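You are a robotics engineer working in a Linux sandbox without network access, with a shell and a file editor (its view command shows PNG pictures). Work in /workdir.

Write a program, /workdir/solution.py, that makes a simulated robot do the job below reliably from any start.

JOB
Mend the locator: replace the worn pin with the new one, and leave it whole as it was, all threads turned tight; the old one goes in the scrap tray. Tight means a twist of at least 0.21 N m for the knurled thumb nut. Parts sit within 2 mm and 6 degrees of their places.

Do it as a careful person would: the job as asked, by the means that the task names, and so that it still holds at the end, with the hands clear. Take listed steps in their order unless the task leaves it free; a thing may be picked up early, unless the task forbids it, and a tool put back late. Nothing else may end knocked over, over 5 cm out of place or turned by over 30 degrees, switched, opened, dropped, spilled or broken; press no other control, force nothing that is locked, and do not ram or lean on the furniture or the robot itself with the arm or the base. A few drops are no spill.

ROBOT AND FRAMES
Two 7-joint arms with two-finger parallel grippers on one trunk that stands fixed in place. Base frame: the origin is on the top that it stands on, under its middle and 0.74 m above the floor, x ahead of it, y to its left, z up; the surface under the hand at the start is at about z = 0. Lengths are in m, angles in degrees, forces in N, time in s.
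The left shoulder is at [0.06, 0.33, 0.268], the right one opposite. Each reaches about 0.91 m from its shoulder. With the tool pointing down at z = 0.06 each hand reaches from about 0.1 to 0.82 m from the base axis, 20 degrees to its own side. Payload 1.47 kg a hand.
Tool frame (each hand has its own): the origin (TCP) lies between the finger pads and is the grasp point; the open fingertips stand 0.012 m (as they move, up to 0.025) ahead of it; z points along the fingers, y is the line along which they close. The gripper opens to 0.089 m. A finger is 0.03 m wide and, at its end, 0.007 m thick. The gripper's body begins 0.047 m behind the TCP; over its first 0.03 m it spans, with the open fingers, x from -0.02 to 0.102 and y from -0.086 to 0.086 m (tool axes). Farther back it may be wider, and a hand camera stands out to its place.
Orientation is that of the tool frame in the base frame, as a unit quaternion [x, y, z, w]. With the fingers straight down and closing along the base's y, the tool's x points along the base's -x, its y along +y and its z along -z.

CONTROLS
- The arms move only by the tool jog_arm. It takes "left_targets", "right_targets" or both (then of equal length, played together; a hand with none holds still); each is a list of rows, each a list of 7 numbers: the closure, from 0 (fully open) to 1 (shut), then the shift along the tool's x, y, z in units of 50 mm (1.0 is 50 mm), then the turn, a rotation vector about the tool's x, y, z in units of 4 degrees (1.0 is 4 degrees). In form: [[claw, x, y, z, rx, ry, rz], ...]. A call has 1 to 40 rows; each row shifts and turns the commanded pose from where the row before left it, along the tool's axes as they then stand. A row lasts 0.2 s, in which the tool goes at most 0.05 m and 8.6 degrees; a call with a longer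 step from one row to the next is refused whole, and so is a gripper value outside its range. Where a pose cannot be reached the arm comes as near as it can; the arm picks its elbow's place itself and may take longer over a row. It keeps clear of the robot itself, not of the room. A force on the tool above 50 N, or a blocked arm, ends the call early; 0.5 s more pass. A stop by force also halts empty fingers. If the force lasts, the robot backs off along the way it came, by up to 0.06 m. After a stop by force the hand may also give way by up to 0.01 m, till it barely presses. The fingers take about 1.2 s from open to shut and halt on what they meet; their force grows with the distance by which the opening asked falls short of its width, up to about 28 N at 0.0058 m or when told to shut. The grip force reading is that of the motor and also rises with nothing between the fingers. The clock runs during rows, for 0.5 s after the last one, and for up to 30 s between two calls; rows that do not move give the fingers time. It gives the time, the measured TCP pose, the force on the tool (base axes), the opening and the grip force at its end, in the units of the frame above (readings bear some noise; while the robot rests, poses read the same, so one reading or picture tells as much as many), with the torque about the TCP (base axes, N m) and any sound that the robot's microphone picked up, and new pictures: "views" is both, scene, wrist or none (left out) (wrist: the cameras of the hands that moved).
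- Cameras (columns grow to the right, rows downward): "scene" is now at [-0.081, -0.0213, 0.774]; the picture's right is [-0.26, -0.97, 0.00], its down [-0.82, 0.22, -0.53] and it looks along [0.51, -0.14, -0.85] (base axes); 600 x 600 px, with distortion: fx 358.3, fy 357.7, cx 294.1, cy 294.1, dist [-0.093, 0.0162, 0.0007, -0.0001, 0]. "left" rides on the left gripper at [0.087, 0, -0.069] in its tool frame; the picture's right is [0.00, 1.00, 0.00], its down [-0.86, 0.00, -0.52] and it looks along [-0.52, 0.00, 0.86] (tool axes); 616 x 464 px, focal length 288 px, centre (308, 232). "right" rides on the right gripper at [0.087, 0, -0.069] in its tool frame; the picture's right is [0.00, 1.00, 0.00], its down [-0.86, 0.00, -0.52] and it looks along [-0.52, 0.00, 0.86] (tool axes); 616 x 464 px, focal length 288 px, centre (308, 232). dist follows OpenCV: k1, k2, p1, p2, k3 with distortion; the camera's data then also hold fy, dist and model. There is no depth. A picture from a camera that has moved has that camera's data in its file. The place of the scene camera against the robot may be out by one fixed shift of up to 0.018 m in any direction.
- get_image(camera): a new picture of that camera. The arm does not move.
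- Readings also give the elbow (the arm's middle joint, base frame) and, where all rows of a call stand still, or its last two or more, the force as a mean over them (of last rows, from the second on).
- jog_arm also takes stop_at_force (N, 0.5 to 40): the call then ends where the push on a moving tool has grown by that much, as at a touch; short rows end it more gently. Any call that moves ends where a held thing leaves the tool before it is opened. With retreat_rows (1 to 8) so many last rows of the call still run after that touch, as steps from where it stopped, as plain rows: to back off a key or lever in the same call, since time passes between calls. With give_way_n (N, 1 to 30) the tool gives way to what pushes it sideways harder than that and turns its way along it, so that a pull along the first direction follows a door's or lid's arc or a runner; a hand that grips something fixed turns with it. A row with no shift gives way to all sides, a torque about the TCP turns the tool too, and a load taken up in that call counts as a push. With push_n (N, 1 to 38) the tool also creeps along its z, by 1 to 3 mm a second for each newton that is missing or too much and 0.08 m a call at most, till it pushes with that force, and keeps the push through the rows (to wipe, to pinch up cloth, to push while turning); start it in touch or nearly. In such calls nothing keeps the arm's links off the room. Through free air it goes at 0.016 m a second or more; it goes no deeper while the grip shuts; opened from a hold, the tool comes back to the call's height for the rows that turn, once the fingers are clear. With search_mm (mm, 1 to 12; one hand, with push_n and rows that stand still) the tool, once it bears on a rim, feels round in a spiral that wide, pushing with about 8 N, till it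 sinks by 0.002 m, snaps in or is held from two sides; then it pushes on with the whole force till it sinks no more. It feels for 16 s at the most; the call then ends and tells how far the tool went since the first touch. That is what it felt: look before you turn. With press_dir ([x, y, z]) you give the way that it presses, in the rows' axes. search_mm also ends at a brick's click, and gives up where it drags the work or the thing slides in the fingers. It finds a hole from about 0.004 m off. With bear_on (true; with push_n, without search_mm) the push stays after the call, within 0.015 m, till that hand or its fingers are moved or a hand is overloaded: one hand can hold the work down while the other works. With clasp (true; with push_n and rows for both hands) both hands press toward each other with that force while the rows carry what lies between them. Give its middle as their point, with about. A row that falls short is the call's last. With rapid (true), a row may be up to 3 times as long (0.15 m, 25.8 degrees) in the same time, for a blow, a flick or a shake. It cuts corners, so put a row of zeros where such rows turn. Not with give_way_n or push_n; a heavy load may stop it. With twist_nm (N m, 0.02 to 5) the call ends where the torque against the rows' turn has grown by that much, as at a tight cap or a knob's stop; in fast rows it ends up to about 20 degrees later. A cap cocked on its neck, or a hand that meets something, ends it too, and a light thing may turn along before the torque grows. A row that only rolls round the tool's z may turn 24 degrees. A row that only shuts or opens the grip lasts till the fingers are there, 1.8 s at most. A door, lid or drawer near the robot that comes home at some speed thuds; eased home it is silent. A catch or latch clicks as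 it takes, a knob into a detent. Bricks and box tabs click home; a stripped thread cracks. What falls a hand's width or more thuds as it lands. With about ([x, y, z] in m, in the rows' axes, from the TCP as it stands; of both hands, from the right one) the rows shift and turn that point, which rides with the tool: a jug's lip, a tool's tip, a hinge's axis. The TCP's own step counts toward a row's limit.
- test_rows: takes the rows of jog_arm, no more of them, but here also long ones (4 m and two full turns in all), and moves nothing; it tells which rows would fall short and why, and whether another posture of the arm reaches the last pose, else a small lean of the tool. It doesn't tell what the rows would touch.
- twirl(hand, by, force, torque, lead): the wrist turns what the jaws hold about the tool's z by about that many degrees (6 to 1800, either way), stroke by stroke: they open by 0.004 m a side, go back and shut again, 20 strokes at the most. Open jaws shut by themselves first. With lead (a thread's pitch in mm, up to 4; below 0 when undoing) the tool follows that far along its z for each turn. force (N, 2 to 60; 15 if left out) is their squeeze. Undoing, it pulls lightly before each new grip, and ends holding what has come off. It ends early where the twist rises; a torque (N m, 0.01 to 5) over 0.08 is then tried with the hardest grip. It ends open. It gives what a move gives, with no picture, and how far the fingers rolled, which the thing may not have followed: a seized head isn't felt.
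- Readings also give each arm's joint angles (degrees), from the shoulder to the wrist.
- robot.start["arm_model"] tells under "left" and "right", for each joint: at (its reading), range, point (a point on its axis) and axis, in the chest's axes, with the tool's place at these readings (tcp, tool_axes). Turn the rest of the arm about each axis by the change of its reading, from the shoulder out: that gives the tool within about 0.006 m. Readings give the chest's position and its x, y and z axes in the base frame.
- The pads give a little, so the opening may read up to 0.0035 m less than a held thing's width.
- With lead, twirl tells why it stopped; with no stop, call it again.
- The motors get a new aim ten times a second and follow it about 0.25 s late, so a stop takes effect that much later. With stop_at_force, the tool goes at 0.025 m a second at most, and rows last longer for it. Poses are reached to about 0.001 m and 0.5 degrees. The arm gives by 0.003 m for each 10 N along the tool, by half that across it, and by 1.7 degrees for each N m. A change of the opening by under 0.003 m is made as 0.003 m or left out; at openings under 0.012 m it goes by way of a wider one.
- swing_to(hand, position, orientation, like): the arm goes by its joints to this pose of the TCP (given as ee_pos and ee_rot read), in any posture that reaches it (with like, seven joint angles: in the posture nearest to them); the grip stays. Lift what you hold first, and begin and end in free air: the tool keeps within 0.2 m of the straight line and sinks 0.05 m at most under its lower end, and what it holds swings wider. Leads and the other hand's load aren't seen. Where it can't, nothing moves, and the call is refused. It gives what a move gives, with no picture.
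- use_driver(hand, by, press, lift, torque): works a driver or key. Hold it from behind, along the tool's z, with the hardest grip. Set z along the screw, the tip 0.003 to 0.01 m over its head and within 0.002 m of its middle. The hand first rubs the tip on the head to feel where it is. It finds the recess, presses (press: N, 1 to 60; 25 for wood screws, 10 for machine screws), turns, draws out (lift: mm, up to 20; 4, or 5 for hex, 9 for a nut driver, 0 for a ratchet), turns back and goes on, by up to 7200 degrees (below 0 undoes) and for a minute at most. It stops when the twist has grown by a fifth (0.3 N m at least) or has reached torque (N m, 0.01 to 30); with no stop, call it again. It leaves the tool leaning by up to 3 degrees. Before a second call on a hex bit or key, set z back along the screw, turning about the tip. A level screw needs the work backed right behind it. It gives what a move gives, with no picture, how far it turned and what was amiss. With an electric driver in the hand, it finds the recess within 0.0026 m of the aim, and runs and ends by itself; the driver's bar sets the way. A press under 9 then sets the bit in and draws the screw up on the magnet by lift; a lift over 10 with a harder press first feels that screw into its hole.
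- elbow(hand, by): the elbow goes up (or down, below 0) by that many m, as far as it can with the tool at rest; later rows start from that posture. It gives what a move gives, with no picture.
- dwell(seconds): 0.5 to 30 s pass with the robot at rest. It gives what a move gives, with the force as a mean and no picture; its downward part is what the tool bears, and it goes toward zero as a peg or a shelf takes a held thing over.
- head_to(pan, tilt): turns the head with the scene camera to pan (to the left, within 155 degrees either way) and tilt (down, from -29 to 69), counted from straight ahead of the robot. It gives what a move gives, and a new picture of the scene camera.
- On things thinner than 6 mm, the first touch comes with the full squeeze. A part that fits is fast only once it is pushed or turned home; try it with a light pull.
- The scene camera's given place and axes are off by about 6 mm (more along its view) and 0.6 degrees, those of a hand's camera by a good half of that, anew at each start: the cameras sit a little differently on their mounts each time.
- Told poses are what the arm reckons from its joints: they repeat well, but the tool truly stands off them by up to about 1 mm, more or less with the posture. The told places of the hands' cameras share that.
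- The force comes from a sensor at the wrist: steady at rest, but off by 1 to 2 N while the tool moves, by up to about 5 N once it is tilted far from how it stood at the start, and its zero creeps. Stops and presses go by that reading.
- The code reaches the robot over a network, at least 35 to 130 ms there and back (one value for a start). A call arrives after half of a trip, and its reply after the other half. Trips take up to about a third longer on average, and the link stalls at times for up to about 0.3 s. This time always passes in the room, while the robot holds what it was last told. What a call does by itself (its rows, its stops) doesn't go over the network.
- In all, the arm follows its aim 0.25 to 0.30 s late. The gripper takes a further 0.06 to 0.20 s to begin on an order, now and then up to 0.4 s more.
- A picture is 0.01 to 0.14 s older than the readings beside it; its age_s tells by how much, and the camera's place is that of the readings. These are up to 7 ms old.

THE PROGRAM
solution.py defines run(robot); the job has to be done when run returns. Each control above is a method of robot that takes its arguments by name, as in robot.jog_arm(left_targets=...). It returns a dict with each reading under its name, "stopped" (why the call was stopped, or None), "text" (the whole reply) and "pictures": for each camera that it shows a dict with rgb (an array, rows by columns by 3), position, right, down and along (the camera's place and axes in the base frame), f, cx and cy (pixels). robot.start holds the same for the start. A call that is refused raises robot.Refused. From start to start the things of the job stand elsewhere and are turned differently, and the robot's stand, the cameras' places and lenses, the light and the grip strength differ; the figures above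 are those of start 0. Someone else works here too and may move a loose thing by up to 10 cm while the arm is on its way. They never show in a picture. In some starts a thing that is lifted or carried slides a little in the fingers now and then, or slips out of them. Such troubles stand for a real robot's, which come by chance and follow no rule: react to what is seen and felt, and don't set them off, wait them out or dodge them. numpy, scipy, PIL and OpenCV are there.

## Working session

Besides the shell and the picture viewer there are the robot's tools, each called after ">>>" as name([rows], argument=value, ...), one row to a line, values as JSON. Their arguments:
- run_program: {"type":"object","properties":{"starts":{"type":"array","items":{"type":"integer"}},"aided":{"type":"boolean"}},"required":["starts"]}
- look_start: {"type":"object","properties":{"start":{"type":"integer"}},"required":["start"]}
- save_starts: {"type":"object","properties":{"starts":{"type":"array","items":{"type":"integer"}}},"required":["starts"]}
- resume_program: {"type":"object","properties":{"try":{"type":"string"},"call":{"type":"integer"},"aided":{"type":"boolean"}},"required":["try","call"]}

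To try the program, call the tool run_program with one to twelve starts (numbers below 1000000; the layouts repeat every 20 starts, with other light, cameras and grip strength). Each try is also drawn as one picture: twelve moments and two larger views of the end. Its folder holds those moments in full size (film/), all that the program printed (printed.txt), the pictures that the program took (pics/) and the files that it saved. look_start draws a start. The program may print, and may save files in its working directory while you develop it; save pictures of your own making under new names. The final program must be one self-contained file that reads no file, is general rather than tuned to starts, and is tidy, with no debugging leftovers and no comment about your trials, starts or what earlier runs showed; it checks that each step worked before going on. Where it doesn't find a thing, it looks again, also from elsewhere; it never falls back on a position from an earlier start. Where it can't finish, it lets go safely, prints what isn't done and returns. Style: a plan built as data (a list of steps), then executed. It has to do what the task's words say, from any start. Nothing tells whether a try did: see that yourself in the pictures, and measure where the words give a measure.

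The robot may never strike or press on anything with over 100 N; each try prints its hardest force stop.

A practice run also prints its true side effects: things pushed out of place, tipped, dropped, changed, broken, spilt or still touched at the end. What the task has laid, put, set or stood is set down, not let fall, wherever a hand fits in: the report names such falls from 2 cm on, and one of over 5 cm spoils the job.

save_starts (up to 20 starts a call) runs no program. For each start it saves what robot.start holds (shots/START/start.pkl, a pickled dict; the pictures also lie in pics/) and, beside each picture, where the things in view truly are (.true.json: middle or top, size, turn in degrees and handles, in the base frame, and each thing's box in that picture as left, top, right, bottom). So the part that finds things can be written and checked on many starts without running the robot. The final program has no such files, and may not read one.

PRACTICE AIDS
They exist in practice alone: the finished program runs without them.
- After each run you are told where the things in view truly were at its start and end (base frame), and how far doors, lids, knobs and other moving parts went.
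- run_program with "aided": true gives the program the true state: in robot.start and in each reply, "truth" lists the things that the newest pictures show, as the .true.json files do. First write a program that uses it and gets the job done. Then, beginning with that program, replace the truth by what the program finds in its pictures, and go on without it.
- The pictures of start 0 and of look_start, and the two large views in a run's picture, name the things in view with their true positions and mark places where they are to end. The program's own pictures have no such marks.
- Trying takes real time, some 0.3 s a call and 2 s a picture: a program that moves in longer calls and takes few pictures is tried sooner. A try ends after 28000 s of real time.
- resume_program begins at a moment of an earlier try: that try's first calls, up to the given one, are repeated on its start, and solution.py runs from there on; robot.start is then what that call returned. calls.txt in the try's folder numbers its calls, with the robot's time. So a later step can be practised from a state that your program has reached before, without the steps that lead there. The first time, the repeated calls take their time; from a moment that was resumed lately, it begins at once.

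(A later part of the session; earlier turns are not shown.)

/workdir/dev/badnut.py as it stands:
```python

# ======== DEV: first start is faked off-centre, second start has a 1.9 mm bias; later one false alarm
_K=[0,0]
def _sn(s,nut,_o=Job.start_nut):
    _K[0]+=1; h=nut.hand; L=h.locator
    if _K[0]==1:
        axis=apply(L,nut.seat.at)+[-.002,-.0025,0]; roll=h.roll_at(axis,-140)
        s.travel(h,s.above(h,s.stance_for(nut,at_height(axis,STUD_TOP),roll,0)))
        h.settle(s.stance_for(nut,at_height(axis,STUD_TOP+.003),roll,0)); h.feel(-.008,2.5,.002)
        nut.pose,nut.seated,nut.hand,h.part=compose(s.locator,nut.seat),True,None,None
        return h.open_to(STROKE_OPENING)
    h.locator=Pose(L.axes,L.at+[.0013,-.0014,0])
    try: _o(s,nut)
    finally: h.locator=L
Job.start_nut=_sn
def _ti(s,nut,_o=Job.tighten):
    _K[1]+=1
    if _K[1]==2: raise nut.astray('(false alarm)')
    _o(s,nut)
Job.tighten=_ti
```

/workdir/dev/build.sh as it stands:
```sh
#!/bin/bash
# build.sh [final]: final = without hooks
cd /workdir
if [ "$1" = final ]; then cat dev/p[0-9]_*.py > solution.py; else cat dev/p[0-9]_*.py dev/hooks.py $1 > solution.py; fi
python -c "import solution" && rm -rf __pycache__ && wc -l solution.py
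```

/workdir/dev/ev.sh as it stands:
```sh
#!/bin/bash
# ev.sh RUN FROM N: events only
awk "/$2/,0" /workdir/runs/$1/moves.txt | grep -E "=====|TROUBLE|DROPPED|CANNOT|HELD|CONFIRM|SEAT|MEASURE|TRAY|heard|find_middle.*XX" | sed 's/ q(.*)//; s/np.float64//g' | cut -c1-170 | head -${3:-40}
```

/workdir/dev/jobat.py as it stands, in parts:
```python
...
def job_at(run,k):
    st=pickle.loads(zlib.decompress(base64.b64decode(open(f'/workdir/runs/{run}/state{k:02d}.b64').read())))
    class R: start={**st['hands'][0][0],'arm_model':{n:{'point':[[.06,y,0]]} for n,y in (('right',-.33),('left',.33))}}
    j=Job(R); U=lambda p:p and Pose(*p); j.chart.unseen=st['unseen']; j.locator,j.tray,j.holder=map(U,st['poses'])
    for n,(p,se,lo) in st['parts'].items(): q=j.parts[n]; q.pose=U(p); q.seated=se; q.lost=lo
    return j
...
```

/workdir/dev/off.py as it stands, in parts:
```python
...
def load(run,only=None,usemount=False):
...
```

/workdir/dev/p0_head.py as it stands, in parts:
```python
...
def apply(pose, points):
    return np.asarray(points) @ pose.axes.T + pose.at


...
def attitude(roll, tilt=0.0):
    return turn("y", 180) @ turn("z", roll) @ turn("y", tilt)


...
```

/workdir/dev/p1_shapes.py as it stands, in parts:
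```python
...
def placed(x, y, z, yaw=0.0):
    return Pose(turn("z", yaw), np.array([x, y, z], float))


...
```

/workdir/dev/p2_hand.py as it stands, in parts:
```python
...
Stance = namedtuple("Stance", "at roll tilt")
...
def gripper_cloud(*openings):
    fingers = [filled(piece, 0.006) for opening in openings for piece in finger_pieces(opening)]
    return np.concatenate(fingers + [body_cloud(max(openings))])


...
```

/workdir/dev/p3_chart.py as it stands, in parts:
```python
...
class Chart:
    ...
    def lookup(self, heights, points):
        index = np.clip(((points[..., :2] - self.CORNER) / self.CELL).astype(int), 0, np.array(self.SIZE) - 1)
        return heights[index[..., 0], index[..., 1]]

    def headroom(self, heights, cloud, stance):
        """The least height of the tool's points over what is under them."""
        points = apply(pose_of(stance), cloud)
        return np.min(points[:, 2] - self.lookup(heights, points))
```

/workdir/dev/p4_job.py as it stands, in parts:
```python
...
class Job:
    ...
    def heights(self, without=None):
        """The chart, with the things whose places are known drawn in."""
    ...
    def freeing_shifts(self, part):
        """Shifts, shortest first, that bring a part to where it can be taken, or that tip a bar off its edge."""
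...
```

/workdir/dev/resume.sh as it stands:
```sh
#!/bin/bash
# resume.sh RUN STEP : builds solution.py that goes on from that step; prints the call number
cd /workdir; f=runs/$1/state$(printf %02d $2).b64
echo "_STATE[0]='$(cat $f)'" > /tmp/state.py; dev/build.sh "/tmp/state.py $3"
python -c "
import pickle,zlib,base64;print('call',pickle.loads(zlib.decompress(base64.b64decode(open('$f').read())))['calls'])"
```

>>> resume_program(try="037_start215", call=386, aided=true)

```text
start 215: the program ran to its end; ended at 889 s after 153 calls; force stops 0; side effects: none; picture: runs/039_start215/film.png
truly, at the start (base frame, m): new pin middle [0.34, 0.2, 0.053], turned -90.0 degrees; blue keeper plate middle [0.285, 0.0, 0.11], turned -90.0 degrees; black rest block middle [0.285, 0.0, 0.127], turned -90.0 degrees; knurled thumb nut middle [0.285, 0.042, 0.141], turned -90.0 degrees; knurled thumb nut middle [0.285, -0.042, 0.141], turned -90.0 degrees; worn pin middle [0.285, 0.0, 0.124], turned -90.0 degrees; loc scrap top [0.28, -0.243, 0.004], turned -91.0 degrees; leaflet middle [0.507, 0.129, 0.133], turned -92.0 degrees; scrap tray middle [0.28, -0.243, 0.018], turned -91.0 degrees
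truly, at the end (base frame, m): new pin middle [0.285, 0.0, 0.124], turned -135.0 degrees; blue keeper plate middle [0.285, 0.0, 0.11], turned -90.0 degrees; black rest block middle [0.285, 0.001, 0.127], turned -90.0 degrees; knurled thumb nut middle [0.396, 0.057, 0.009], turned -125.0 degrees; knurled thumb nut middle [0.285, -0.042, 0.141], turned 29.0 degrees; worn pin middle [0.282, -0.241, 0.013], turned -160.0 degrees; loc scrap top [0.28, -0.243, 0.004], turned -91.0 degrees; scrap tray middle [0.28, -0.243, 0.018], turned -91.0 degrees
screw on the second nut: the second nut is not between the fingers
screw on the second nut: no hand can get at the second nut
screw on the second nut: no hand can get at the second nut
screw on the second nut: no hand can get at the second nut
screw on the second nut: no hand can get at the second nut
screw on the second nut: no hand can get at the second nut
screw on the second nut: no hand can get at the second nut
screw on the second nut: no hand can get at the second nut
Not done: screw on the second nut; make sure that the first nut is still tight; make sure that the worn pin still lies in the tray; take the hands clear
```

```bash
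cd /workdir; awk '/start_nut|feel<screw_on|feel<_sn/,0' runs/039_start215/moves.txt | sed 's/ q(.*)//' | grep -v "settle<\|travel<views\|VIEW" | cut -c1-170 | head -24; ls runs/039_start215/v*.png | wc -l
```

```text
[641] feel<screw_on r (281.9 39.3 169.7) r-18.8 t-0.2 F(0.0 0.1 -0.1) T-0.02 w27.6: t 
[642] open_to<screw_on r (281.9 39.4 169.6) r-19.3 t-0.2 F(0.2 0.4 -0.4) T-0.02 w34.4  
[643] twist<grip_nut<run_down r (281.9 39.3 169.7) r-19.3 t-0.2 F(0.3 0.5 -0.4) T-0.02 w34.4  
[646] open_to<grip_nut<run_down r (285.1 41.8 165.3) r-19.3 t0.2 F(-0.1 0.1 -0.3) T-0.02 w26.5  
[649] twist<run_down<screw_on r (285.5 42.0 165.4) r-98.9 t-0.4 F(1.1 -0.4 2.7) T-0.01 w26.0  
[650] open_to<grip_nut<run_down r (284.9 41.8 163.9) r-99.2 t-0.3 F(0.1 0.4 -0.5) T-0.02 w35.1  
[653] twist<grip_nut<run_down r (284.8 41.9 164.1) r-19.5 t-0.0 F(-0.1 0.4 -0.4) T-0.03 w35.1  heard: thud
[656] open_to<grip_nut<run_down r (285.1 42.0 164.8) r-19.2 t-0.0 F(-0.2 1.0 -0.3) T-0.03 w6.9  
[656] TROUBLE the second nut is not between the fingers
[657] open_to<recover r (285.1 42.0 164.8) r-19.2 t-0.0 F(0.0 0.4 -0.4) T-0.01 w14.8  
[659] feel<recover r (285.1 41.5 185.5) r-19.2 t-0.0 F(0.0 0.2 -0.7) T-0.02 w14.8  
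[670] MEASURE second nut (285.1 -0.0 104.0) (0 30 116 132 138 142) None
[694] MEASURE second nut (393.6 56.9 11.3) (0 40 60 100) 0.88 (395.4 57.0 0.0) yaw-2.7 up(0.00 0.00 1.00) ERR(-0.6 -0.0 0.0) yaw-57.7 ttilt0
[694] TROUBLE no hand can get at the second nut
[701] feel<recover<stand_back r (393.6 56.4 255.3) r-124.1 t-0.1 F(0.0 0.3 -0.4) T-0.02 w14.8  
[709] park<withdraw<stand_back r (281.3 -479.7 360.6) r114.0 t-0.1 F(-0.1 0.3 -0.6) T-0.02 w14.8  
[730] MEASURE second nut (393.6 53.2 11.3) (0 40 60 80 100) 0.97 (393.9 56.6 0.0) yaw2.7 up(-0.00 0.00 1.00) ERR(-2.1 -0.4 0.0) yaw-52.3 ttilt0
[730] TROUBLE no hand can get at the second nut
[738] feel<recover l (393.0 53.9 253.1) r114.5 t-0.0 F(-0.6 -0.5 0.9) T-0.01 w88.8  
[757] MEASURE second nut (394.3 56.5 7.5) (0 40 60 80 100) 0.93 (393.9 56.7 0.0) yaw3.1 up(-0.00 0.00 1.00) ERR(-2.1 -0.3 0.0) yaw-51.9 ttilt0
[757] TROUBLE no hand can get at the second nut
[765] feel<recover l (394.6 56.3 253.9) r114.0 t0.1 F(-0.5 -0.2 0.4) T-0.01 w88.8  
[785] MEASURE second nut (393.5 59.0 11.3) (0 40 60 100) 0.94 (394.1 56.5 0.0) yaw-3.6 up(-0.00 0.00 1.00) ERR(-1.9 -0.5 0.0) yaw-58.6 ttilt0
[785] TROUBLE no hand can get at the second nut
41
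```

```bash
cd /workdir; cat dev/jobat.py; cat /tmp/b.py | head -30; grep -n "VIEW.*examine" runs/039_start215/moves.txt | sed -n 4,6p; python - <<'E'
import cv2,numpy as np
d='runs/039_start215/'
import re
ns=[int(m[1]) for m in re.finditer(r'VIEW (\d+) views_round<examine',open(d+'moves.txt').read())][3:5]
c=cv2.imread(d+'chart10.png'); c=cv2.resize(c[50:170,90:210],(464,464),interpolation=cv2.INTER_NEAREST)
im=np.hstack([cv2.imread(d+f'v{n:03d}.png') for n in ns]+[c]); cv2.imwrite('/tmp/x.png',cv2.resize(im,None,fx=.8,fy=.8,interpolation=cv2.INTER_AREA))
E
```

```text
exec(open('/workdir/dev/off.py').read())
import pickle,zlib,base64
def job_at(run,k):
    st=pickle.loads(zlib.decompress(base64.b64decode(open(f'/workdir/runs/{run}/state{k:02d}.b64').read())))
    class R: start={**st['hands'][0][0],'arm_model':{n:{'point':[[.06,y,0]]} for n,y in (('right',-.33),('left',.33))}}
    j=Job(R); U=lambda p:p and Pose(*p); j.chart.unseen=st['unseen']; j.locator,j.tray,j.holder=map(U,st['poses'])
    for n,(p,se,lo) in st['parts'].items(): q=j.parts[n]; q.pose=U(p); q.seated=se; q.lost=lo
    return j
if __name__=='__main__':
  j=job_at('024_start140',8); p=j.parts['rest block']; print(p.pose.at,heading(p.pose.axes[:,0]),len(j.grasps(p)))
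  t=time.time()
  for h,a,b in islice(j.shoves(p),5): print(h.name,a.at*1000,a.roll,a.tilt,(b.at-a.at)*1000)
  p.pose=Pose(turn('z',30)@turn('x',132),np.array([.3,-.2,.027]))
  for h,a,b in islice(j.shoves(p),3): print(h.name,a.at*1000,a.roll,a.tilt,(b.at-a.at)*1000,p.pose.axes[:,2])
  print(time.time()-t)
__name__='x'
exec(open('/workdir/dev/jobat.py').read())
def P(at,up=None,yaw=0):
    if up is None: return Pose(turn('z',yaw),np.array(at)/1000)
    up=np.array(up,float); up/=np.linalg.norm(up); x=turn('z',yaw)[:,0]; x=x-up*(x@up) if abs(up[2])>.9 else np.cross(np.cross(up,UP),up); x/=np.linalg.norm(x)
    return Pose(np.c_[x,np.cross(up,x),up],np.array(at)/1000)
for run,k,name,pose in (('026_start137',9,'first nut',P((312.6,-210,6.1),(-.22,-.7,.68))),('026_start144',6,'new pin',P((385,-76.9,12.4),(-.3,.95,-.06))),('026_start147',1,'first nut',P((315.1,-223.5,6.1),(.26,-.68,.68))),('026_start148',3,'rest block',P((334.9,-303.3,20),(.08,-.28,.96),-74.5)),('024_start140',8,'rest block',P((457,-59,0),None,147))):
    j=job_at(run,k); p=j.parts[name]; p.pose=pose; p.seated=False; p.lost=False; t=time.time()
    g=j.grasps(p,pose); print(run,len(g),[(x.hand.name,round(x.stance.roll),x.stance.tilt,round(x.opening-p.width,3)) for x in g[:3]],'%.1fs'%(time.time()-t))
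    print('   ',[(h.name,round(s.roll),s.tilt,np.round(d*1000)) for h,s,d in islice(j.drags(p),3)],'%.1fs'%(time.time()-t))
for run,k,name,tray,pose in (('028_start137',9,'first nut',(340.4,-210.4,90.4),P((304.6,-147.1,10.1),(.51,-.52,.68))),('028_start147',1,'first nut',(292.6,-265,80.8),P((333.2,-225.1,10.1),(-.11,.72,.68))),('028_start148',3,'rest block',(330.1,-336.1,100.6),P((350.8,-326.1,4),None,95.3))):
    j=job_at(run,k); p=j.parts[name]; p.pose=pose; p.seated=False; p.lost=False; j.tray=placed(tray[0]/1e3,tray[1]/1e3,0,tray[2])
    g=j.grasps(p,pose); print(run,j.is_in_tray(p),len(g),[(x.hand.name,round(x.stance.roll),x.stance.tilt,round(x.opening-p.width,3)) for x in g[:3]])
for run,k,name,pose in (('032_start169',6,'new pin',P((389.5,233.5,12.4),(.35,-.93,-.06))),('030_start163',6,'new pin',P((279.9,278.5,12.4),(.6,-.79,-.06)))):
    j=job_at(run,k); p=j.parts[name]; p.pose=pose; p.seated=False; p.lost=False; t=time.time()
    g=j.grasps(p,pose); print(run,len(g),[(x.hand.name,round(x.stance.roll),x.stance.tilt,round(x.opening-p.width,3)) for x in g[:3]],'%.1fs'%(time.time()-t))
    print('   ',[(h.name,round(s.roll),s.tilt,np.round(d*1000)) for h,s,d in islice(j.drags(p),3)],'%.1fs'%(time.time()-t))
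46:[685] VIEW 9 views_round<examine<search
48:[690] VIEW 10 views_round<examine<search
50:[694] VIEW 11 views_round<examine<search
```

View /tmp/x.png

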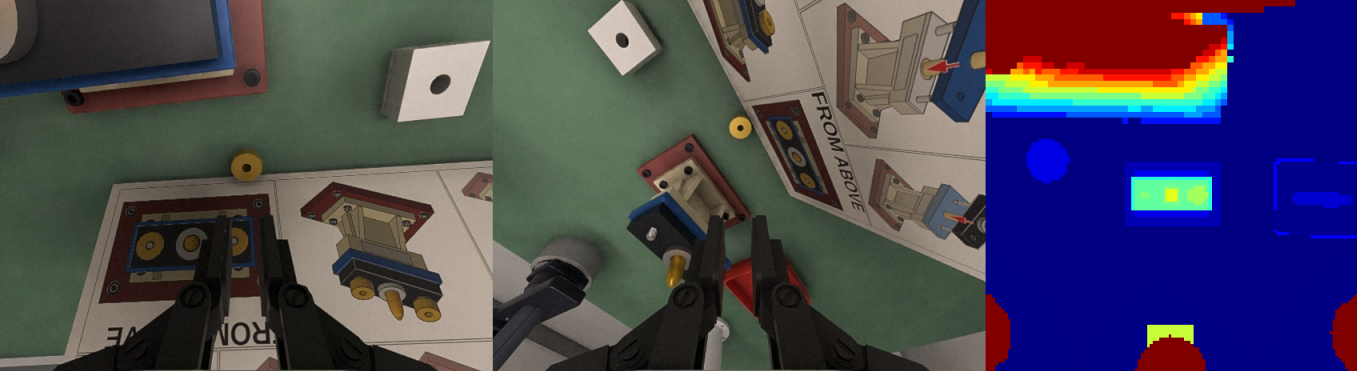

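```bash
cd /workdir; cat dev/off.py | head -12; cat > /tmp/c.py <<'E'
__name__='x'
exec(open('/workdir/dev/jobat.py').read())
j=job_at('039_start215',10); p=j.parts['second nut']; p.pose=placed(.3945,.0567,0); p.seated=p.lost=False
H=j.heights(without=p)
xs=np.arange(.32,.52,.01)
for y in (.02,.057,.09,.13): print(y,(j.chart.lookup(H,np.c_[xs+.001,xs*0+y])*1000).astype(int))
t=time.time(); sh=list(j.freeing_shifts(p)); print([np.round(s[:2]*1000) for s in sh],time.time()-t)
cloud=gripper_cloud(0); touch=apply(p.pose,p.body.mean(axis=0))
for tilt in (0,-25,25):
  o=[]
  for roll in range(0,360,30):
    tool=cloud@attitude(roll,tilt).T; tip=tool[tool[:,2]<tool[:,2].min()+.001].mean(axis=0)
    o.append(round(1000*j.chart.headroom(H,cloud,Stance(touch-tip,roll,tilt))))
  print(tilt,o)
E
python /tmp/c.py
```

```text
# offline helpers: loads the parts and recorded views
import json,glob,os,sys,time
import numpy as np,cv2
np.set_printoptions(precision=2,suppress=True,linewidth=200)
_src=''.join(open(f).read() for f in sorted(glob.glob('/workdir/dev/p[0-9]_*.py')))
exec(compile(_src,'parts','exec'))
def load(run,only=None,usemount=False):
    cams={'left':Camera(),'right':Camera()}; out={}; first=set()
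    for l in open(f'/workdir/runs/{run}/views.jsonl'):
        v=json.loads(l)
        if only is not None and v['n'] not in only and v['hand'] in first: continue
        first.add(v['hand'])
0.02 [ 30  14   0   0   0   0   0   0  40  60 100 120 160 180 220 240 260 280 280 280]
0.057 [ 30  14   0   0   0   0   0   0   0   0   0 120 139 180 199 240 260 280 280 280]
0.09 [  0   0   0   0   0   0   0   0  40  60  80 120 139 180 199 240 260 280 280 280]
0.13 [  0   0   0   0   0   0   0   0   0  60  80 120 139 160 199 220 260 280 280 280]
[array([-20.,  35.]), array([-35.,  61.]), array([-50.,  87.])] 2.189974069595337
0 [-65, -88, -128, -101, -143, -203, -203, -203, -163, -101, -128, -108]
-25 [-111, -45, -55, -113, -189, -249, -249, -249, -209, -113, -75, -138]
25 [-162, -182, -173, -113, -75, -118, -118, -118, -63, -113, -173, -182]
```

```bash
cd /workdir; python - <<'E'
import glob,re,numpy as np,collections
by=collections.defaultdict(list)
for f in sorted(glob.glob('runs/0[123]*/moves.txt')):
    s=open(f).read()
    if 'mended' not in open(f.replace('moves','printed')).read() or '===== find the' not in s: continue
    sl=[m for m in re.finditer(r'HELD (\w+ \w+) \S+ d\((.*?)\)',s) if np.abs(np.array(m[2].split(),float)).max()>2]
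    lost=len(re.findall('TROUBLE.*(lost what|slipped)',s)); ind=s.count('DROPPED')
    mv=len(re.findall(r'CONFIRM.*False',s))
    by[f[5:8]].append(f"{f.split('start')[1].split('/')[0]}:{len(sl)}/{lost}/{mv}"+('i' if ind else ''))
for k,v in by.items():
    if len(v)>3: print(k,' '.join(v))
E
```

```text
021 123:0/0/1 124:1/0/0 126:3/1/0 127:1/0/0 128:0/0/0 129:0/0/0 130:0/0/0 131:2/0/0 132:0/0/0 133:0/0/0 134:0/0/0
024 135:2/0/0i 136:4/3/1i 138:1/0/1i 145:2/0/0i
025 138:5/2/1i 139:0/0/0i 141:1/0/1i 143:1/0/0i 146:0/0/0i
026 140:0/0/0i 149:1/1/0i 150:0/0/0i 151:1/1/0i 152:1/0/1i
030 157:0/0/1i 158:0/0/0i 159:1/2/0i 160:0/0/0i 161:0/0/0 164:0/0/0i 165:1/0/0i
032 162:0/0/0i 167:1/1/1i 168:2/0/2i 170:0/0/0i 171:2/0/0i 172:0/0/2i 173:2/1/1i 175:3/3/2i 176:0/2/0i
034 163:1/0/0i 177:1/0/0i 178:2/0/0i 179:3/2/0i 180:2/0/1i 181:0/0/0i
036 200:1/0/0 201:1/0/0 202:1/0/0 203:0/0/0 204:0/0/0 205:0/0/0 206:0/0/0 207:0/0/0 208:1/0/0 209:0/0/0 210:1/0/0 211:0/0/0
037 1000:1/0/1 1003:0/0/0 1006:0/0/0 1009:1/0/0 212:0/0/0 213:1/0/0 214:0/0/0 216:0/0/0 217:0/0/1 218:0/0/1 219:0/0/0
```

```bash
cd /workdir; sed -i 's/^_K=\[0,0\]/_K=[1,0]/' dev/badnut.py; dev/resume.sh 037_start215 10 dev/badnut.py
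```

```text
1708 solution.py
call 386
```

>>> resume_program(try="037_start215", call=386, aided=true)

```text
start 215: the program ran to its end; ended at 839 s after 153 calls; force stops 0; side effects: none; picture: runs/040_start215/film.png
truly, at the start (base frame, m): new pin middle [0.34, 0.2, 0.053], turned -90.0 degrees; blue keeper plate middle [0.285, 0.0, 0.11], turned -90.0 degrees; black rest block middle [0.285, 0.0, 0.127], turned -90.0 degrees; knurled thumb nut middle [0.285, 0.042, 0.141], turned -90.0 degrees; knurled thumb nut middle [0.285, -0.042, 0.141], turned -90.0 degrees; worn pin middle [0.285, 0.0, 0.124], turned -90.0 degrees; loc scrap top [0.28, -0.243, 0.004], turned -91.0 degrees; leaflet middle [0.507, 0.129, 0.133], turned -92.0 degrees; scrap tray middle [0.28, -0.243, 0.018], turned -91.0 degrees
truly, at the end (base frame, m): new pin middle [0.285, 0.0, 0.124], turned -135.0 degrees; blue keeper plate middle [0.285, 0.0, 0.11], turned -90.0 degrees; black rest block middle [0.285, 0.001, 0.127], turned -90.0 degrees; knurled thumb nut middle [0.285, 0.042, 0.141], turned -18.0 degrees; knurled thumb nut middle [0.285, -0.042, 0.141], turned 22.0 degrees; worn pin middle [0.282, -0.241, 0.013], turned -160.0 degrees; loc scrap top [0.28, -0.243, 0.004], turned -91.0 degrees; scrap tray middle [0.28, -0.243, 0.018], turned -91.0 degrees
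make sure that the first nut is still tight: the first nut (false alarm)
make sure that the first nut is still tight: the first nut sticks
The locator is mended.
```

```bash
cd /workdir; grep -E "feel<start_nut|comes_off<catches|TROUBLE|MEASURE|=====|heard|SEAT" runs/040_start215/moves.txt | sed 's/ q(.*)//' | cut -c1-150
```

```text
[0] ===== screw on the second nut calls 386
[641] feel<start_nut<screw_on r (285.4 42.0 166.8) r-19.0 t-0.3 F(0.9 3.2 -0.9) T0.01 w27.2: t 
[646] comes_off<catches<start_nut r (285.4 40.4 165.8) r-98.8 t-0.2 F(1.4 4.5 -6.2) T0.00 w26.0  
[738] SEAT second nut rise-0.2 sh1.00 ERR(0.1 -0.0 0.0) yaw-71.0 ttilt0
[738] ===== make sure that the first nut is still tight calls 466
[749] TROUBLE the first nut (false alarm)
[763] MEASURE first nut (285.1 -0.0 104.0) (0 30 116 132 138 142) 0.96 (285.1 -42.1 156.0) yaw-178.8 up(0.00 -0.00 -1.00) ERR(0.1 -0.1 6.0) yaw-21.8 t
[780] TROUBLE the first nut sticks
[830] SEAT first nut rise-0.2 sh0.96 ERR(-1.7 0.0 0.0) yaw67.7 ttilt0
[830] ===== make sure that the worn pin still lies in the tray calls 536
[834] ===== take the hands clear calls 538
```

```bash
cd /workdir; python - <<'E'
import glob,re,numpy as np,collections
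P=re.compile(r'\[(\d+)\] (\S+) ([rl]) \((.*?)\) r(\S+) t(\S+) F\((.*?)\) T(\S+) w(\S+) q\(.*?\) ?(.*)')
n=collections.Counter(); g1=collections.Counter(); D=collections.defaultdict(list)
at=lambda g:np.array(g[4].split(),float)
for f in sorted(glob.glob('runs/02[1-9]*/moves.txt')+glob.glob('runs/03*/moves.txt')):
    lines=open(f).read().split('\n'); step=''
    for i,l in enumerate(lines):
        if '=====' in l: step=l.split('===== ')[1].split(' calls')[0]
        g=P.match(l)
        if g and g[2].startswith('feel<slide_home'):
            n[step]+=1; k=1; seq=[]; prev=g
            while 'grope' in lines[i+k]:
                h=P.match(lines[i+k]); seq.append(f"dt{int(h[1])-int(prev[1])} d{(at(h)-at(prev)).round(1)}"); prev=h; k+=1
            if seq:
                g1[step]+=1; D[step].append((at(prev)-at(g))[2])
                if len(seq)>1 or 'TROUBLE' in lines[i+k] or int(prev[1])-int(g[1])>15 or np.abs(at(prev)-at(g))[:2].max()>2.5: print(f[5:18],step[8:],seq,lines[i+k][:60] if 'TROUBLE' in lines[i+k] else '')
print(n,g1); print({k:np.percentile(v,[0,25,50,75,100]).round(1) for k,v in D.items()})
E
```

```text
024_start138/ rest block ['dt17 d[ 0.2 -0.6 -3.7]'] 
024_start145/ keeper plate ['dt22 d[ -0.4  -0.3 -37.6]'] 
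025_start144/ keeper plate ['dt19 d[  0.7   1.2 -16. ]'] 
026_start152/ new pin ['dt20 d[ -0.3   0.6 -18.8]'] 
028_start144/ keeper plate ['dt17 d[  0.5  -1.  -16.6]'] 
030_start158/ keeper plate ['dt16 d[-0.2  0.3 -0.5]'] 
030_start165/ new pin ['dt16 d[ -0.9  -1.2 -18.3]'] 
032_start171/ new pin ['dt18 d[-1.6 -0.9 -0.5]'] 
032_start171/ keeper plate ['dt5 d[ -0.8  -0.2 -21.4]', 'dt5 d[ -0.1  -0.5 -16. ]'] 
034_start163/ rest block ['dt20 d[ -0.8  -1.5 -25.1]'] 
034_start168/ new pin ['dt19 d[  0.    0.9 -19.2]'] 
034_start177/ new pin ['dt19 d[ -0.9  -1.5 -19.8]'] 
034_start177/ rest block ['dt18 d[ 0.4 -0.6 -4.1]'] 
034_start179/ new pin ['dt15 d[ -0.2   3.5 -16.6]', 'dt6 d[ 0.2 -3.8 -3.4]'] 
034_start179/ keeper plate ['dt19 d[ -0.4   0.7 -16.1]'] 
035_start169/ keeper plate ['dt5 d[ -0.6  -1.1 -22.1]', 'dt8 d[ -0.3   1.1 -15.1]'] 
036_start200/ new pin ['dt20 d[ -0.9   0.7 -19.4]'] 
036_start201/ rest block ['dt18 d[ 0.3 -1.4 -4.4]'] 
036_start208/ new pin ['dt20 d[ -0.3  -0.8 -20. ]'] 
036_start208/ rest block ['dt16 d[  0.2  -0.4 -25.1]'] 
036_start210/ rest block ['dt17 d[-0.4  0.  -4.1]'] 
037_start1009 rest block ['dt18 d[-0.1  0.2 -3.6]'] 
037_start213/ rest block ['dt18 d[ 0.3 -0.5 -3.2]'] 
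037_start214/ new pin ['dt20 d[  0.7  -0.1 -19.8]'] 
037_start216/ rest block ['dt18 d[-0.1  0.  -4.2]'] 
Counter({'fit the new pin': 94, 'fit the keeper plate': 84, 'fit the rest block': 76}) Counter({'fit the rest block': 25, 'fit the keeper plate': 20, 'fit the new pin': 17})
{'fit the rest block': array([-25.7,  -4.2,  -3.9,  -3.7,  -3.2]), 'fit the keeper plate': array([-37.6, -37.3, -16.3, -16. ,  -0.5]), 'fit the new pin': array([-20. , -19.9, -19.4, -18.9,  -0.5])}
```

```bash
cd /workdir; dev/build.sh final; python /tmp/lint.py | grep -v "{'self'}"; dev/build.sh
```

```text
1585 solution.py
triple blank []
1687 solution.py
```

>>> run_program(starts=[2001,2002,2004,2005,2007,2008,2010,2011,2012,2013,2014,2015])

```text
start 2001: the program ran to its end; ended at 817 s after 485 calls; force stops 0; side effects: none; picture: runs/041_start2001/film.png
truly, at the start (base frame, m): new pin middle [0.39, 0.25, 0.053], turned -90.0 degrees; blue keeper plate middle [0.335, 0.05, 0.11], turned -90.0 degrees; black rest block middle [0.335, 0.05, 0.127], turned -90.0 degrees; knurled thumb nut middle [0.335, 0.092, 0.141], turned -90.0 degrees; knurled thumb nut middle [0.335, 0.008, 0.141], turned -90.0 degrees; worn pin middle [0.335, 0.05, 0.124], turned -90.0 degrees; loc scrap top [0.434, -0.244, 0.004], turned -74.0 degrees; scrap tray middle [0.434, -0.244, 0.018], turned -74.0 degrees; leaflet middle [0.583, 0.126, 0.133], turned -91.0 degrees
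truly, at the end (base frame, m): new pin middle [0.335, 0.05, 0.124], turned -104.0 degrees; blue keeper plate middle [0.335, 0.05, 0.11], turned -90.0 degrees; black rest block middle [0.334, 0.05, 0.127], turned -90.0 degrees; knurled thumb nut middle [0.335, 0.092, 0.141], turned 34.0 degrees; knurled thumb nut middle [0.335, 0.008, 0.141], turned 7.0 degrees; scrap tray middle [0.434, -0.244, 0.018], turned -74.0 degrees
The locator is mended.

start 2002: the program ran to its end; ended at 902 s after 526 calls; force stops 0; side effects: none; picture: runs/041_start2002/film.png
truly, at the start (base frame, m): new pin middle [0.34, 0.35, 0.053], turned -90.0 degrees; blue keeper plate middle [0.285, 0.15, 0.11], turned -90.0 degrees; black rest block middle [0.285, 0.15, 0.127], turned -90.0 degrees; knurled thumb nut middle [0.285, 0.192, 0.141], turned -90.0 degrees; knurled thumb nut middle [0.285, 0.108, 0.141], turned -90.0 degrees; worn pin middle [0.285, 0.15, 0.124], turned -90.0 degrees; loc scrap top [0.266, -0.116, 0.004], turned -120.0 degrees; leaflet middle [0.608, 0.159, 0.133], turned -95.0 degrees; scrap tray middle [0.266, -0.116, 0.018], turned -120.0 degrees
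truly, at the end (base frame, m): new pin middle [0.285, 0.15, 0.124], turned -121.0 degrees; blue keeper plate middle [0.285, 0.15, 0.11], turned -90.0 degrees; black rest block middle [0.285, 0.15, 0.127], turned 90.0 degrees; knurled thumb nut middle [0.285, 0.192, 0.141], turned -67.0 degrees; knurled thumb nut middle [0.285, 0.108, 0.141], turned -46.0 degrees; worn pin middle [0.273, -0.113, 0.013], turned -160.0 degrees; loc scrap top [0.266, -0.116, 0.004], turned -120.0 degrees
The locator is mended.

start 2004: the program ran to its end; ended at 781 s after 478 calls; force stops 0; side effects: none; picture: runs/041_start2004/film.png
truly, at the start (base frame, m): new pin middle [0.34, 0.2, 0.053], turned -90.0 degrees; blue keeper plate middle [0.285, 0.0, 0.11], turned -90.0 degrees; black rest block middle [0.285, 0.0, 0.127], turned -90.0 degrees; knurled thumb nut middle [0.285, 0.042, 0.141], turned -90.0 degrees; knurled thumb nut middle [0.285, -0.042, 0.141], turned -90.0 degrees; worn pin middle [0.285, 0.0, 0.124], turned -90.0 degrees; loc scrap top [0.444, -0.267, 0.004], turned -112.0 degrees; leaflet middle [0.499, 0.129, 0.133], turned -80.0 degrees; scrap tray middle [0.444, -0.267, 0.018], turned -112.0 degrees
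truly, at the end (base frame, m): new pin middle [0.285, 0.0, 0.124], turned -165.0 degrees; blue keeper plate middle [0.285, 0.0, 0.11], turned -90.0 degrees; black rest block middle [0.285, 0.0, 0.127], turned -90.0 degrees; knurled thumb nut middle [0.285, 0.042, 0.141], turned -7.0 degrees; knurled thumb nut middle [0.285, -0.042, 0.141], turned 7.0 degrees; worn pin middle [0.438, -0.267, 0.013], turned -3.0 degrees; loc scrap top [0.444, -0.267, 0.004], turned -112.0 degrees; scrap tray middle [0.444, -0.267, 0.018], turned -112.0 degrees
The locator is mended.

start 2005: the program ran to its end; ended at 805 s after 486 calls; force stops 0; side effects: none; picture: runs/041_start2005/film.png
truly, at the start (base frame, m): new pin middle [0.39, 0.3, 0.053], turned -90.0 degrees; blue keeper plate middle [0.335, 0.1, 0.11], turned -90.0 degrees; black rest block middle [0.335, 0.1, 0.127], turned -90.0 degrees; knurled thumb nut middle [0.335, 0.142, 0.141], turned -90.0 degrees; knurled thumb nut middle [0.335, 0.058, 0.141], turned -90.0 degrees; worn pin middle [0.335, 0.1, 0.124], turned -90.0 degrees; loc scrap top [0.527, -0.144, 0.004], turned -113.0 degrees; leaflet middle [0.548, 0.211, 0.133], turned -95.0 degrees; scrap tray middle [0.527, -0.144, 0.018], turned -113.0 degrees
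truly, at the end (base frame, m): new pin middle [0.335, 0.1, 0.124], turned -30.0 degrees; blue keeper plate middle [0.335, 0.1, 0.11], turned -90.0 degrees; black rest block middle [0.334, 0.1, 0.127], turned -90.0 degrees; knurled thumb nut middle [0.335, 0.142, 0.141], turned -28.0 degrees
The locator is mended.

start 2007: the program ran to its end; ended at 772 s after 478 calls; force stops 0; side effects: none; picture: runs/041_start2007/film.png
truly, at the start (base frame, m): new pin middle [0.34, 0.15, 0.053], turned -90.0 degrees; blue keeper plate middle [0.285, -0.05, 0.11], turned -90.0 degrees; black rest block middle [0.285, -0.05, 0.127], turned -90.0 degrees; knurled thumb nut middle [0.285, -0.008, 0.141], turned -90.0 degrees; knurled thumb nut middle [0.285, -0.092, 0.141], turned -90.0 degrees; worn pin middle [0.285, -0.05, 0.124], turned -90.0 degrees; loc scrap top [0.293, -0.265, 0.004], turned -99.0 degrees; leaflet middle [0.623, 0.033, 0.133], turned -88.0 degrees; scrap tray middle [0.293, -0.265, 0.018], turned -99.0 degrees
truly, at the end (base frame, m): new pin middle [0.285, -0.05, 0.124], turned -135.0 degrees; blue keeper plate middle [0.285, -0.05, 0.11], turned -90.0 degrees; black rest block middle [0.285, -0.05, 0.127], turned -90.0 degrees; knurled thumb nut middle [0.285, -0.008, 0.141], turned 49.0 degrees; knurled thumb nut middle [0.285, -0.092, 0.141], turned 15.0 degrees; worn pin middle [0.301, -0.266, 0.013], turned 153.0 degrees; loc scrap top [0.293, -0.265, 0.004], turned -99.0 degrees; scrap tray middle [0.293, -0.265, 0.018], turned -99.0 degrees
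The locator is mended.

start 2008: the program ran to its end; ended at 787 s after 493 calls; force stops 0; side effects: none; picture: runs/041_start2008/film.png
truly, at the start (base frame, m): new pin middle [0.29, 0.15, 0.053], turned -90.0 degrees; blue keeper plate middle [0.235, -0.05, 0.11], turned -90.0 degrees; black rest block middle [0.235, -0.05, 0.127], turned -90.0 degrees; knurled thumb nut middle [0.235, -0.008, 0.141], turned -90.0 degrees; knurled thumb nut middle [0.235, -0.092, 0.141], turned -90.0 degrees; worn pin middle [0.235, -0.05, 0.124], turned -90.0 degrees; loc scrap top [0.325, -0.33, 0.004], turned -76.0 degrees; leaflet middle [0.547, -0.151, 0.133], turned -98.0 degrees; scrap tray middle [0.325, -0.33, 0.018], turned -76.0 degrees
truly, at the end (base frame, m): new pin middle [0.235, -0.05, 0.124], turned -135.0 degrees; blue keeper plate middle [0.236, -0.05, 0.11], turned -90.0 degrees; black rest block middle [0.235, -0.05, 0.127], turned -90.0 degrees; knurled thumb nut middle [0.235, -0.008, 0.141], turned -134.0 degrees; knurled thumb nut middle [0.235, -0.092, 0.141], turned -37.0 degrees; worn pin middle [0.319, -0.332, 0.013], turned 28.0 degrees; loc scrap top [0.325, -0.33, 0.004], turned -76.0 degrees; scrap tray middle [0.325, -0.33, 0.018], turned -76.0 degrees
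The locator is mended.

start 2010: the program ran to its end; ended at 808 s after 482 calls; force stops 0; side effects: none; picture: runs/041_start2010/film.png
truly, at the start (base frame, m): new pin middle [0.39, 0.25, 0.053], turned -90.0 degrees; blue keeper plate middle [0.335, 0.05, 0.11], turned -90.0 degrees; black rest block middle [0.335, 0.05, 0.127], turned -90.0 degrees; knurled thumb nut middle [0.335, 0.092, 0.141], turned -90.0 degrees; knurled thumb nut middle [0.335, 0.008, 0.141], turned -90.0 degrees; worn pin middle [0.335, 0.05, 0.124], turned -90.0 degrees; loc scrap top [0.344, -0.192, 0.004], turned -56.0 degrees; scrap tray middle [0.344, -0.192, 0.018], turned -56.0 degrees; leaflet middle [0.607, -0.02, 0.133], turned -92.0 degrees
truly, at the end (base frame, m): new pin middle [0.335, 0.05, 0.124], turned -89.0 degrees; blue keeper plate middle [0.335, 0.05, 0.11], turned -90.0 degrees; black rest block middle [0.335, 0.049, 0.127], turned -90.0 degrees; knurled thumb nut middle [0.335, 0.092, 0.141], turned 53.0 degrees; knurled thumb nut middle [0.335, 0.008, 0.141], turned 20.0 degrees; worn pin middle [0.337, -0.194, 0.013], turned 54.0 degrees; loc scrap top [0.344, -0.192, 0.004], turned -56.0 degrees
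The locator is mended.

start 2011: the program ran to its end; ended at 788 s after 494 calls; force stops 0; side effects: none; picture: runs/041_start2011/film.png
truly, at the start (base frame, m): new pin middle [0.34, 0.35, 0.053], turned -90.0 degrees; blue keeper plate middle [0.285, 0.15, 0.11], turned -90.0 degrees; black rest block middle [0.285, 0.15, 0.127], turned -90.0 degrees; knurled thumb nut middle [0.285, 0.192, 0.141], turned -90.0 degrees; knurled thumb nut middle [0.285, 0.108, 0.141], turned -90.0 degrees; worn pin middle [0.285, 0.15, 0.124], turned -90.0 degrees; loc scrap top [0.428, -0.113, 0.004], turned -75.0 degrees; leaflet middle [0.569, 0.238, 0.133], turned -88.0 degrees; scrap tray middle [0.428, -0.113, 0.018], turned -75.0 degrees
truly, at the end (base frame, m): new pin middle [0.285, 0.15, 0.124], turned -120.0 degrees; blue keeper plate middle [0.285, 0.149, 0.11], turned -90.0 degrees; black rest block middle [0.285, 0.15, 0.127], turned -90.0 degrees; knurled thumb nut middle [0.285, 0.192, 0.141], turned -12.0 degrees; knurled thumb nut middle [0.285, 0.108, 0.141], turned -13.0 degrees; worn pin middle [0.428, -0.112, 0.014], turned 175.0 degrees; loc scrap top [0.428, -0.113, 0.004], turned -75.0 degrees
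The locator is mended.

start 2012: the program ran to its end; ended at 839 s after 502 calls; force stops 0; side effects: none; picture: runs/041_start2012/film.png
truly, at the start (base frame, m): new pin middle [0.29, 0.2, 0.053], turned -90.0 degrees; blue keeper plate middle [0.235, 0.0, 0.11], turned -90.0 degrees; black rest block middle [0.235, 0.0, 0.127], turned -90.0 degrees; knurled thumb nut middle [0.235, 0.042, 0.141], turned -90.0 degrees; knurled thumb nut middle [0.235, -0.042, 0.141], turned -90.0 degrees; worn pin middle [0.235, 0.0, 0.124], turned -90.0 degrees; loc scrap top [0.316, -0.292, 0.004], turned -65.0 degrees; leaflet middle [0.538, -0.028, 0.133], turned -96.0 degrees; scrap tray middle [0.316, -0.292, 0.018], turned -65.0 degrees
truly, at the end (base frame, m): new pin middle [0.235, 0.0, 0.124], turned -131.0 degrees; blue keeper plate middle [0.235, 0.0, 0.11], turned -89.0 degrees; black rest block middle [0.236, 0.0, 0.127], turned -90.0 degrees; knurled thumb nut middle [0.235, 0.042, 0.141], turned -9.0 degrees; knurled thumb nut middle [0.235, -0.042, 0.141], turned 13.0 degrees; worn pin middle [0.315, -0.293, 0.013], turned 44.0 degrees; loc scrap top [0.316, -0.292, 0.004], turned -65.0 degrees; scrap tray middle [0.316, -0.292, 0.018], turned -65.0 degrees
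fit the rest block: the right hand lost what it held
The locator is mended.

start 2013: the program ran to its end; ended at 768 s after 487 calls; force stops 0; side effects: none; picture: runs/041_start2013/film.png
truly, at the start (base frame, m): new pin middle [0.39, 0.25, 0.053], turned -90.0 degrees; blue keeper plate middle [0.335, 0.05, 0.11], turned -90.0 degrees; black rest block middle [0.335, 0.05, 0.127], turned -90.0 degrees; knurled thumb nut middle [0.335, 0.092, 0.141], turned -90.0 degrees; knurled thumb nut middle [0.335, 0.008, 0.141], turned -90.0 degrees; worn pin middle [0.335, 0.05, 0.124], turned -90.0 degrees; loc scrap top [0.435, -0.191, 0.004], turned -110.0 degrees; leaflet middle [0.594, 0.149, 0.133], turned -81.0 degrees; scrap tray middle [0.435, -0.191, 0.018], turned -110.0 degrees
truly, at the end (base frame, m): new pin middle [0.335, 0.05, 0.124], turned -135.0 degrees; blue keeper plate middle [0.335, 0.05, 0.11], turned -90.0 degrees; black rest block middle [0.335, 0.05, 0.127], turned -90.0 degrees; knurled thumb nut middle [0.335, 0.092, 0.141], turned 13.0 degrees; knurled thumb nut middle [0.335, 0.008, 0.141], turned -10.0 degrees; worn pin middle [0.434, -0.19, 0.013], turned -1.0 degrees; loc scrap top [0.435, -0.191, 0.004], turned -110.0 degrees
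The locator is mended.

start 2014: the program ran to its end; ended at 789 s after 490 calls; force stops 0; side effects: none; picture: runs/041_start2014/film.png
truly, at the start (base frame, m): new pin middle [0.34, 0.2, 0.053], turned -90.0 degrees; blue keeper plate middle [0.285, 0.0, 0.11], turned -90.0 degrees; black rest block middle [0.285, 0.0, 0.127], turned -90.0 degrees; knurled thumb nut middle [0.285, 0.042, 0.141], turned -90.0 degrees; knurled thumb nut middle [0.285, -0.042, 0.141], turned -90.0 degrees; worn pin middle [0.285, 0.0, 0.124], turned -90.0 degrees; loc scrap top [0.269, -0.2, 0.004], turned -59.0 degrees; scrap tray middle [0.269, -0.2, 0.018], turned -59.0 degrees; leaflet middle [0.583, 0.071, 0.133], turned -92.0 degrees
truly, at the end (base frame, m): new pin middle [0.285, 0.0, 0.124], turned -134.0 degrees; blue keeper plate middle [0.285, 0.0, 0.11], turned -90.0 degrees; black rest block middle [0.285, 0.0, 0.127], turned -90.0 degrees; knurled thumb nut middle [0.285, 0.042, 0.141], turned 22.0 degrees; knurled thumb nut middle [0.285, -0.042, 0.141], turned 7.0 degrees; worn pin middle [0.264, -0.202, 0.013], turned 45.0 degrees; loc scrap top [0.269, -0.2, 0.004], turned -59.0 degrees; scrap tray middle [0.269, -0.2, 0.018], turned -59.0 degrees
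The locator is mended.

start 2015: the program ran to its end; ended at 852 s after 516 calls; force stops 0; side effects: none; picture: runs/041_start2015/film.png
truly, at the start (base frame, m): new pin middle [0.34, 0.2, 0.053], turned -90.0 degrees; blue keeper plate middle [0.285, 0.0, 0.11], turned -90.0 degrees; black rest block middle [0.285, 0.0, 0.127], turned -90.0 degrees; knurled thumb nut middle [0.285, 0.042, 0.141], turned -90.0 degrees; knurled thumb nut middle [0.285, -0.042, 0.141], turned -90.0 degrees; worn pin middle [0.285, 0.0, 0.124], turned -90.0 degrees; loc scrap top [0.28, -0.243, 0.004], turned -91.0 degrees; leaflet middle [0.507, 0.129, 0.133], turned -92.0 degrees; scrap tray middle [0.28, -0.243, 0.018], turned -91.0 degrees
truly, at the end (base frame, m): new pin middle [0.285, 0.0, 0.124], turned -134.0 degrees; blue keeper plate middle [0.285, 0.0, 0.11], turned -90.0 degrees; black rest block middle [0.285, 0.0, 0.127], turned -90.0 degrees; knurled thumb nut middle [0.285, 0.042, 0.141], turned -134.0 degrees; knurled thumb nut middle [0.285, -0.042, 0.141], turned -19.0 degrees; worn pin middle [0.28, -0.24, 0.013], turned -160.0 degrees; loc scrap top [0.28, -0.243, 0.004], turned -91.0 degrees; scrap tray middle [0.28, -0.243, 0.018], turned -91.0 degrees
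The locator is mended.
```

```bash
cd /workdir; awk '/===== take off the rest/,/===== take off the keeper/' runs/041_start2002/moves.txt | grep -E "travel|CONFIRM|CANNOT|MEASURE" | sed 's/ F(.*//' | cut -c1-130; awk '/===== fit the rest/,/===== screw on the first/' runs/041_start2002/moves.txt | grep -E "travel|CONFIRM|CANNOT|MEASURE" | sed 's/ F(.*//' | cut -c1-130; echo; dev/ev.sh 041_start2012 "===== fit the rest" 10 | cut -c1-140
cat > dev/lastviews.py <<'E'
import sys,glob,json,cv2,numpy as np
ims=[]
for d in [d for a in sys.argv[1:] for d in sorted(glob.glob(f'/workdir/runs/{a}*'))]:
    fs=sorted(glob.glob(d+'/pics/*_[rl]*.png'),key=lambda f:int(f.split('/')[-1].split('_')[0]))
    high=[f for f in fs if json.load(open(f[:-3]+'json'))['position'][2]>.262]
    im=np.hstack([cv2.imread(f)[30:400,110:510] for f in (high[-1],fs[-1])]); im=cv2.resize(im,None,fx=.53,fy=.53,interpolation=cv2.INTER_AREA)
    cv2.putText(im,d.split('start')[1],(5,20),0,.6,(0,255,255),2); ims.append(im)
while len(ims)%3: ims.append(ims[0]*0)
cv2.imwrite('/tmp/last.png',np.vstack([np.hstack(ims[i:i+3]) for i in range(0,len(ims),3)]))
E
python dev/lastviews.py 041_start2001 041_start2002 041_start2005
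```

```text
[351] travel<approach<take r (285.1 150.7 172.5) r90.2 t0.1
[366] travel<set_down<take_off r (367.6 -428.0 41.6) r90.2 t0.1
[374] CONFIRM rest block True ov0.76 sh0.91 d(1.1 1.1 0.0) (368.8 -425.9 0.0) yaw89.8 up(-0.00 0.00 1.00) 
[517] travel<approach<take r (368.4 -413.0 309.1) r-89.5 t44.9
[517] CONFIRM rest block True ov0.75 sh0.94 d(0.7 -2.1 0.0) (369.5 -428.0 0.0) yaw90.0 up(-0.00 0.00 1.00) 
[555] travel<set_down<fetch r (381.6 -0.5 43.9) r135.7 t45.1
[559] CONFIRM rest block True ov0.78 sh0.97 d(0.1 0.0 0.0) (390.9 8.5 0.0) yaw-135.4 up(-0.00 0.00 1.00) 
[576] travel<approach<take r (392.6 7.4 59.2) r135.6 t-0.3
[576] CONFIRM rest block True ov0.94 sh0.96 d(0.1 -0.1 0.0) (391.1 8.4 0.0) yaw-135.5 up(-0.00 0.00 1.00) 
[588] travel<hover_over_seat<put_on r (285.5 151.2 206.6) r90.3 t-0.1

[515] ===== fit the rest block calls 294
[522] CONFIRM rest block True ov0.84 sh0.95 d(0.1 -0.8 0.0) (246.7 -598.1 0.0) yaw89.7 up(0.00 0.00 1.00) 
[530] HELD rest block 0.77 d(-0.4 0.0 0.2) hold(0.1 0.0 18.2) lean0.1 
[535] HELD rest block 0.80 d(0.2 0.0 11.9) hold(0.3 0.0 30.1) lean0.6 
[543] TROUBLE the right hand lost what it held
[567] MEASURE rest block (234.5 0.1 104.0) (0 30 116 142) 0.92 (235.0 0.4 116.0) yaw89.9 up(0.00 -0.00 1.00) 
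[567] SEAT rest block rise-0.1 sh0.90 
[567] ===== screw on the first nut calls 328
[575] CONFIRM first nut True ov0.96 sh0.99 d(-0.8 -0.5 0.0) (362.2 -438.9 0.0) yaw-70.1 up(-0.00 0.00 1.00) 
[582] HELD first nut 1.00 d(-0.2 0.0 -0.0) hold(0.1 0.0 15.3) lean0.1 
```

View /tmp/last.png

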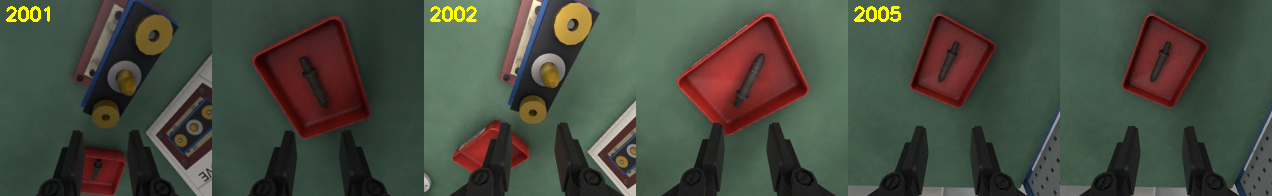

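```bash
cd /workdir; grep SEAT runs/041_start2005/moves.txt | tail -3; python - <<'E'
import cv2,numpy as np
d='runs/041_start2002/'
cv2.imwrite('/tmp/x.png',np.hstack([cv2.resize(cv2.imread(d+f'chart{k:02d}.png'),None,fx=1.4,fy=1.4,interpolation=cv2.INTER_NEAREST) for k in (3,6,7)]))
E
grep -E "CONFIRM" runs/041_start2002/moves.txt | head -6 | cut -c1-120
```

```text
[656] SEAT first nut rise-0.0 sh1.00 
[781] SEAT second nut rise-0.2 sh1.00 
[799] SEAT first nut rise-0.0 sh1.00 
[217] CONFIRM first nut True ov0.97 sh0.97 d(-0.5 0.3 0.0) (372.9 -206.7 0.0) yaw-70.2 up(0.00 0.00 1.00) 
[345] CONFIRM second nut True ov0.97 sh1.00 d(1.2 -0.5 0.0) (383.8 -298.2 0.0) yaw-69.9 up(0.00 0.00 1.00) 
[374] CONFIRM rest block True ov0.76 sh0.91 d(1.1 1.1 0.0) (368.8 -425.9 0.0) yaw89.8 up(-0.00 0.00 1.00) 
[398] CONFIRM keeper plate True ov0.96 sh0.99 d(0.2 0.4 0.0) (382.8 7.6 0.0) yaw89.7 up(0.00 0.00 1.00) 
[446] CONFIRM new pin True ov0.88 sh0.80 d(-2.5 -3.4 0.0) (340.1 349.2 8.0) yaw-0.0 up(0.00 0.00 1.00) 
[482] CONFIRM keeper plate True ov0.97 sh1.00 d(-0.3 -0.1 0.0) (382.5 7.5 0.0) yaw89.7 up(0.00 0.00 1.00) 
```

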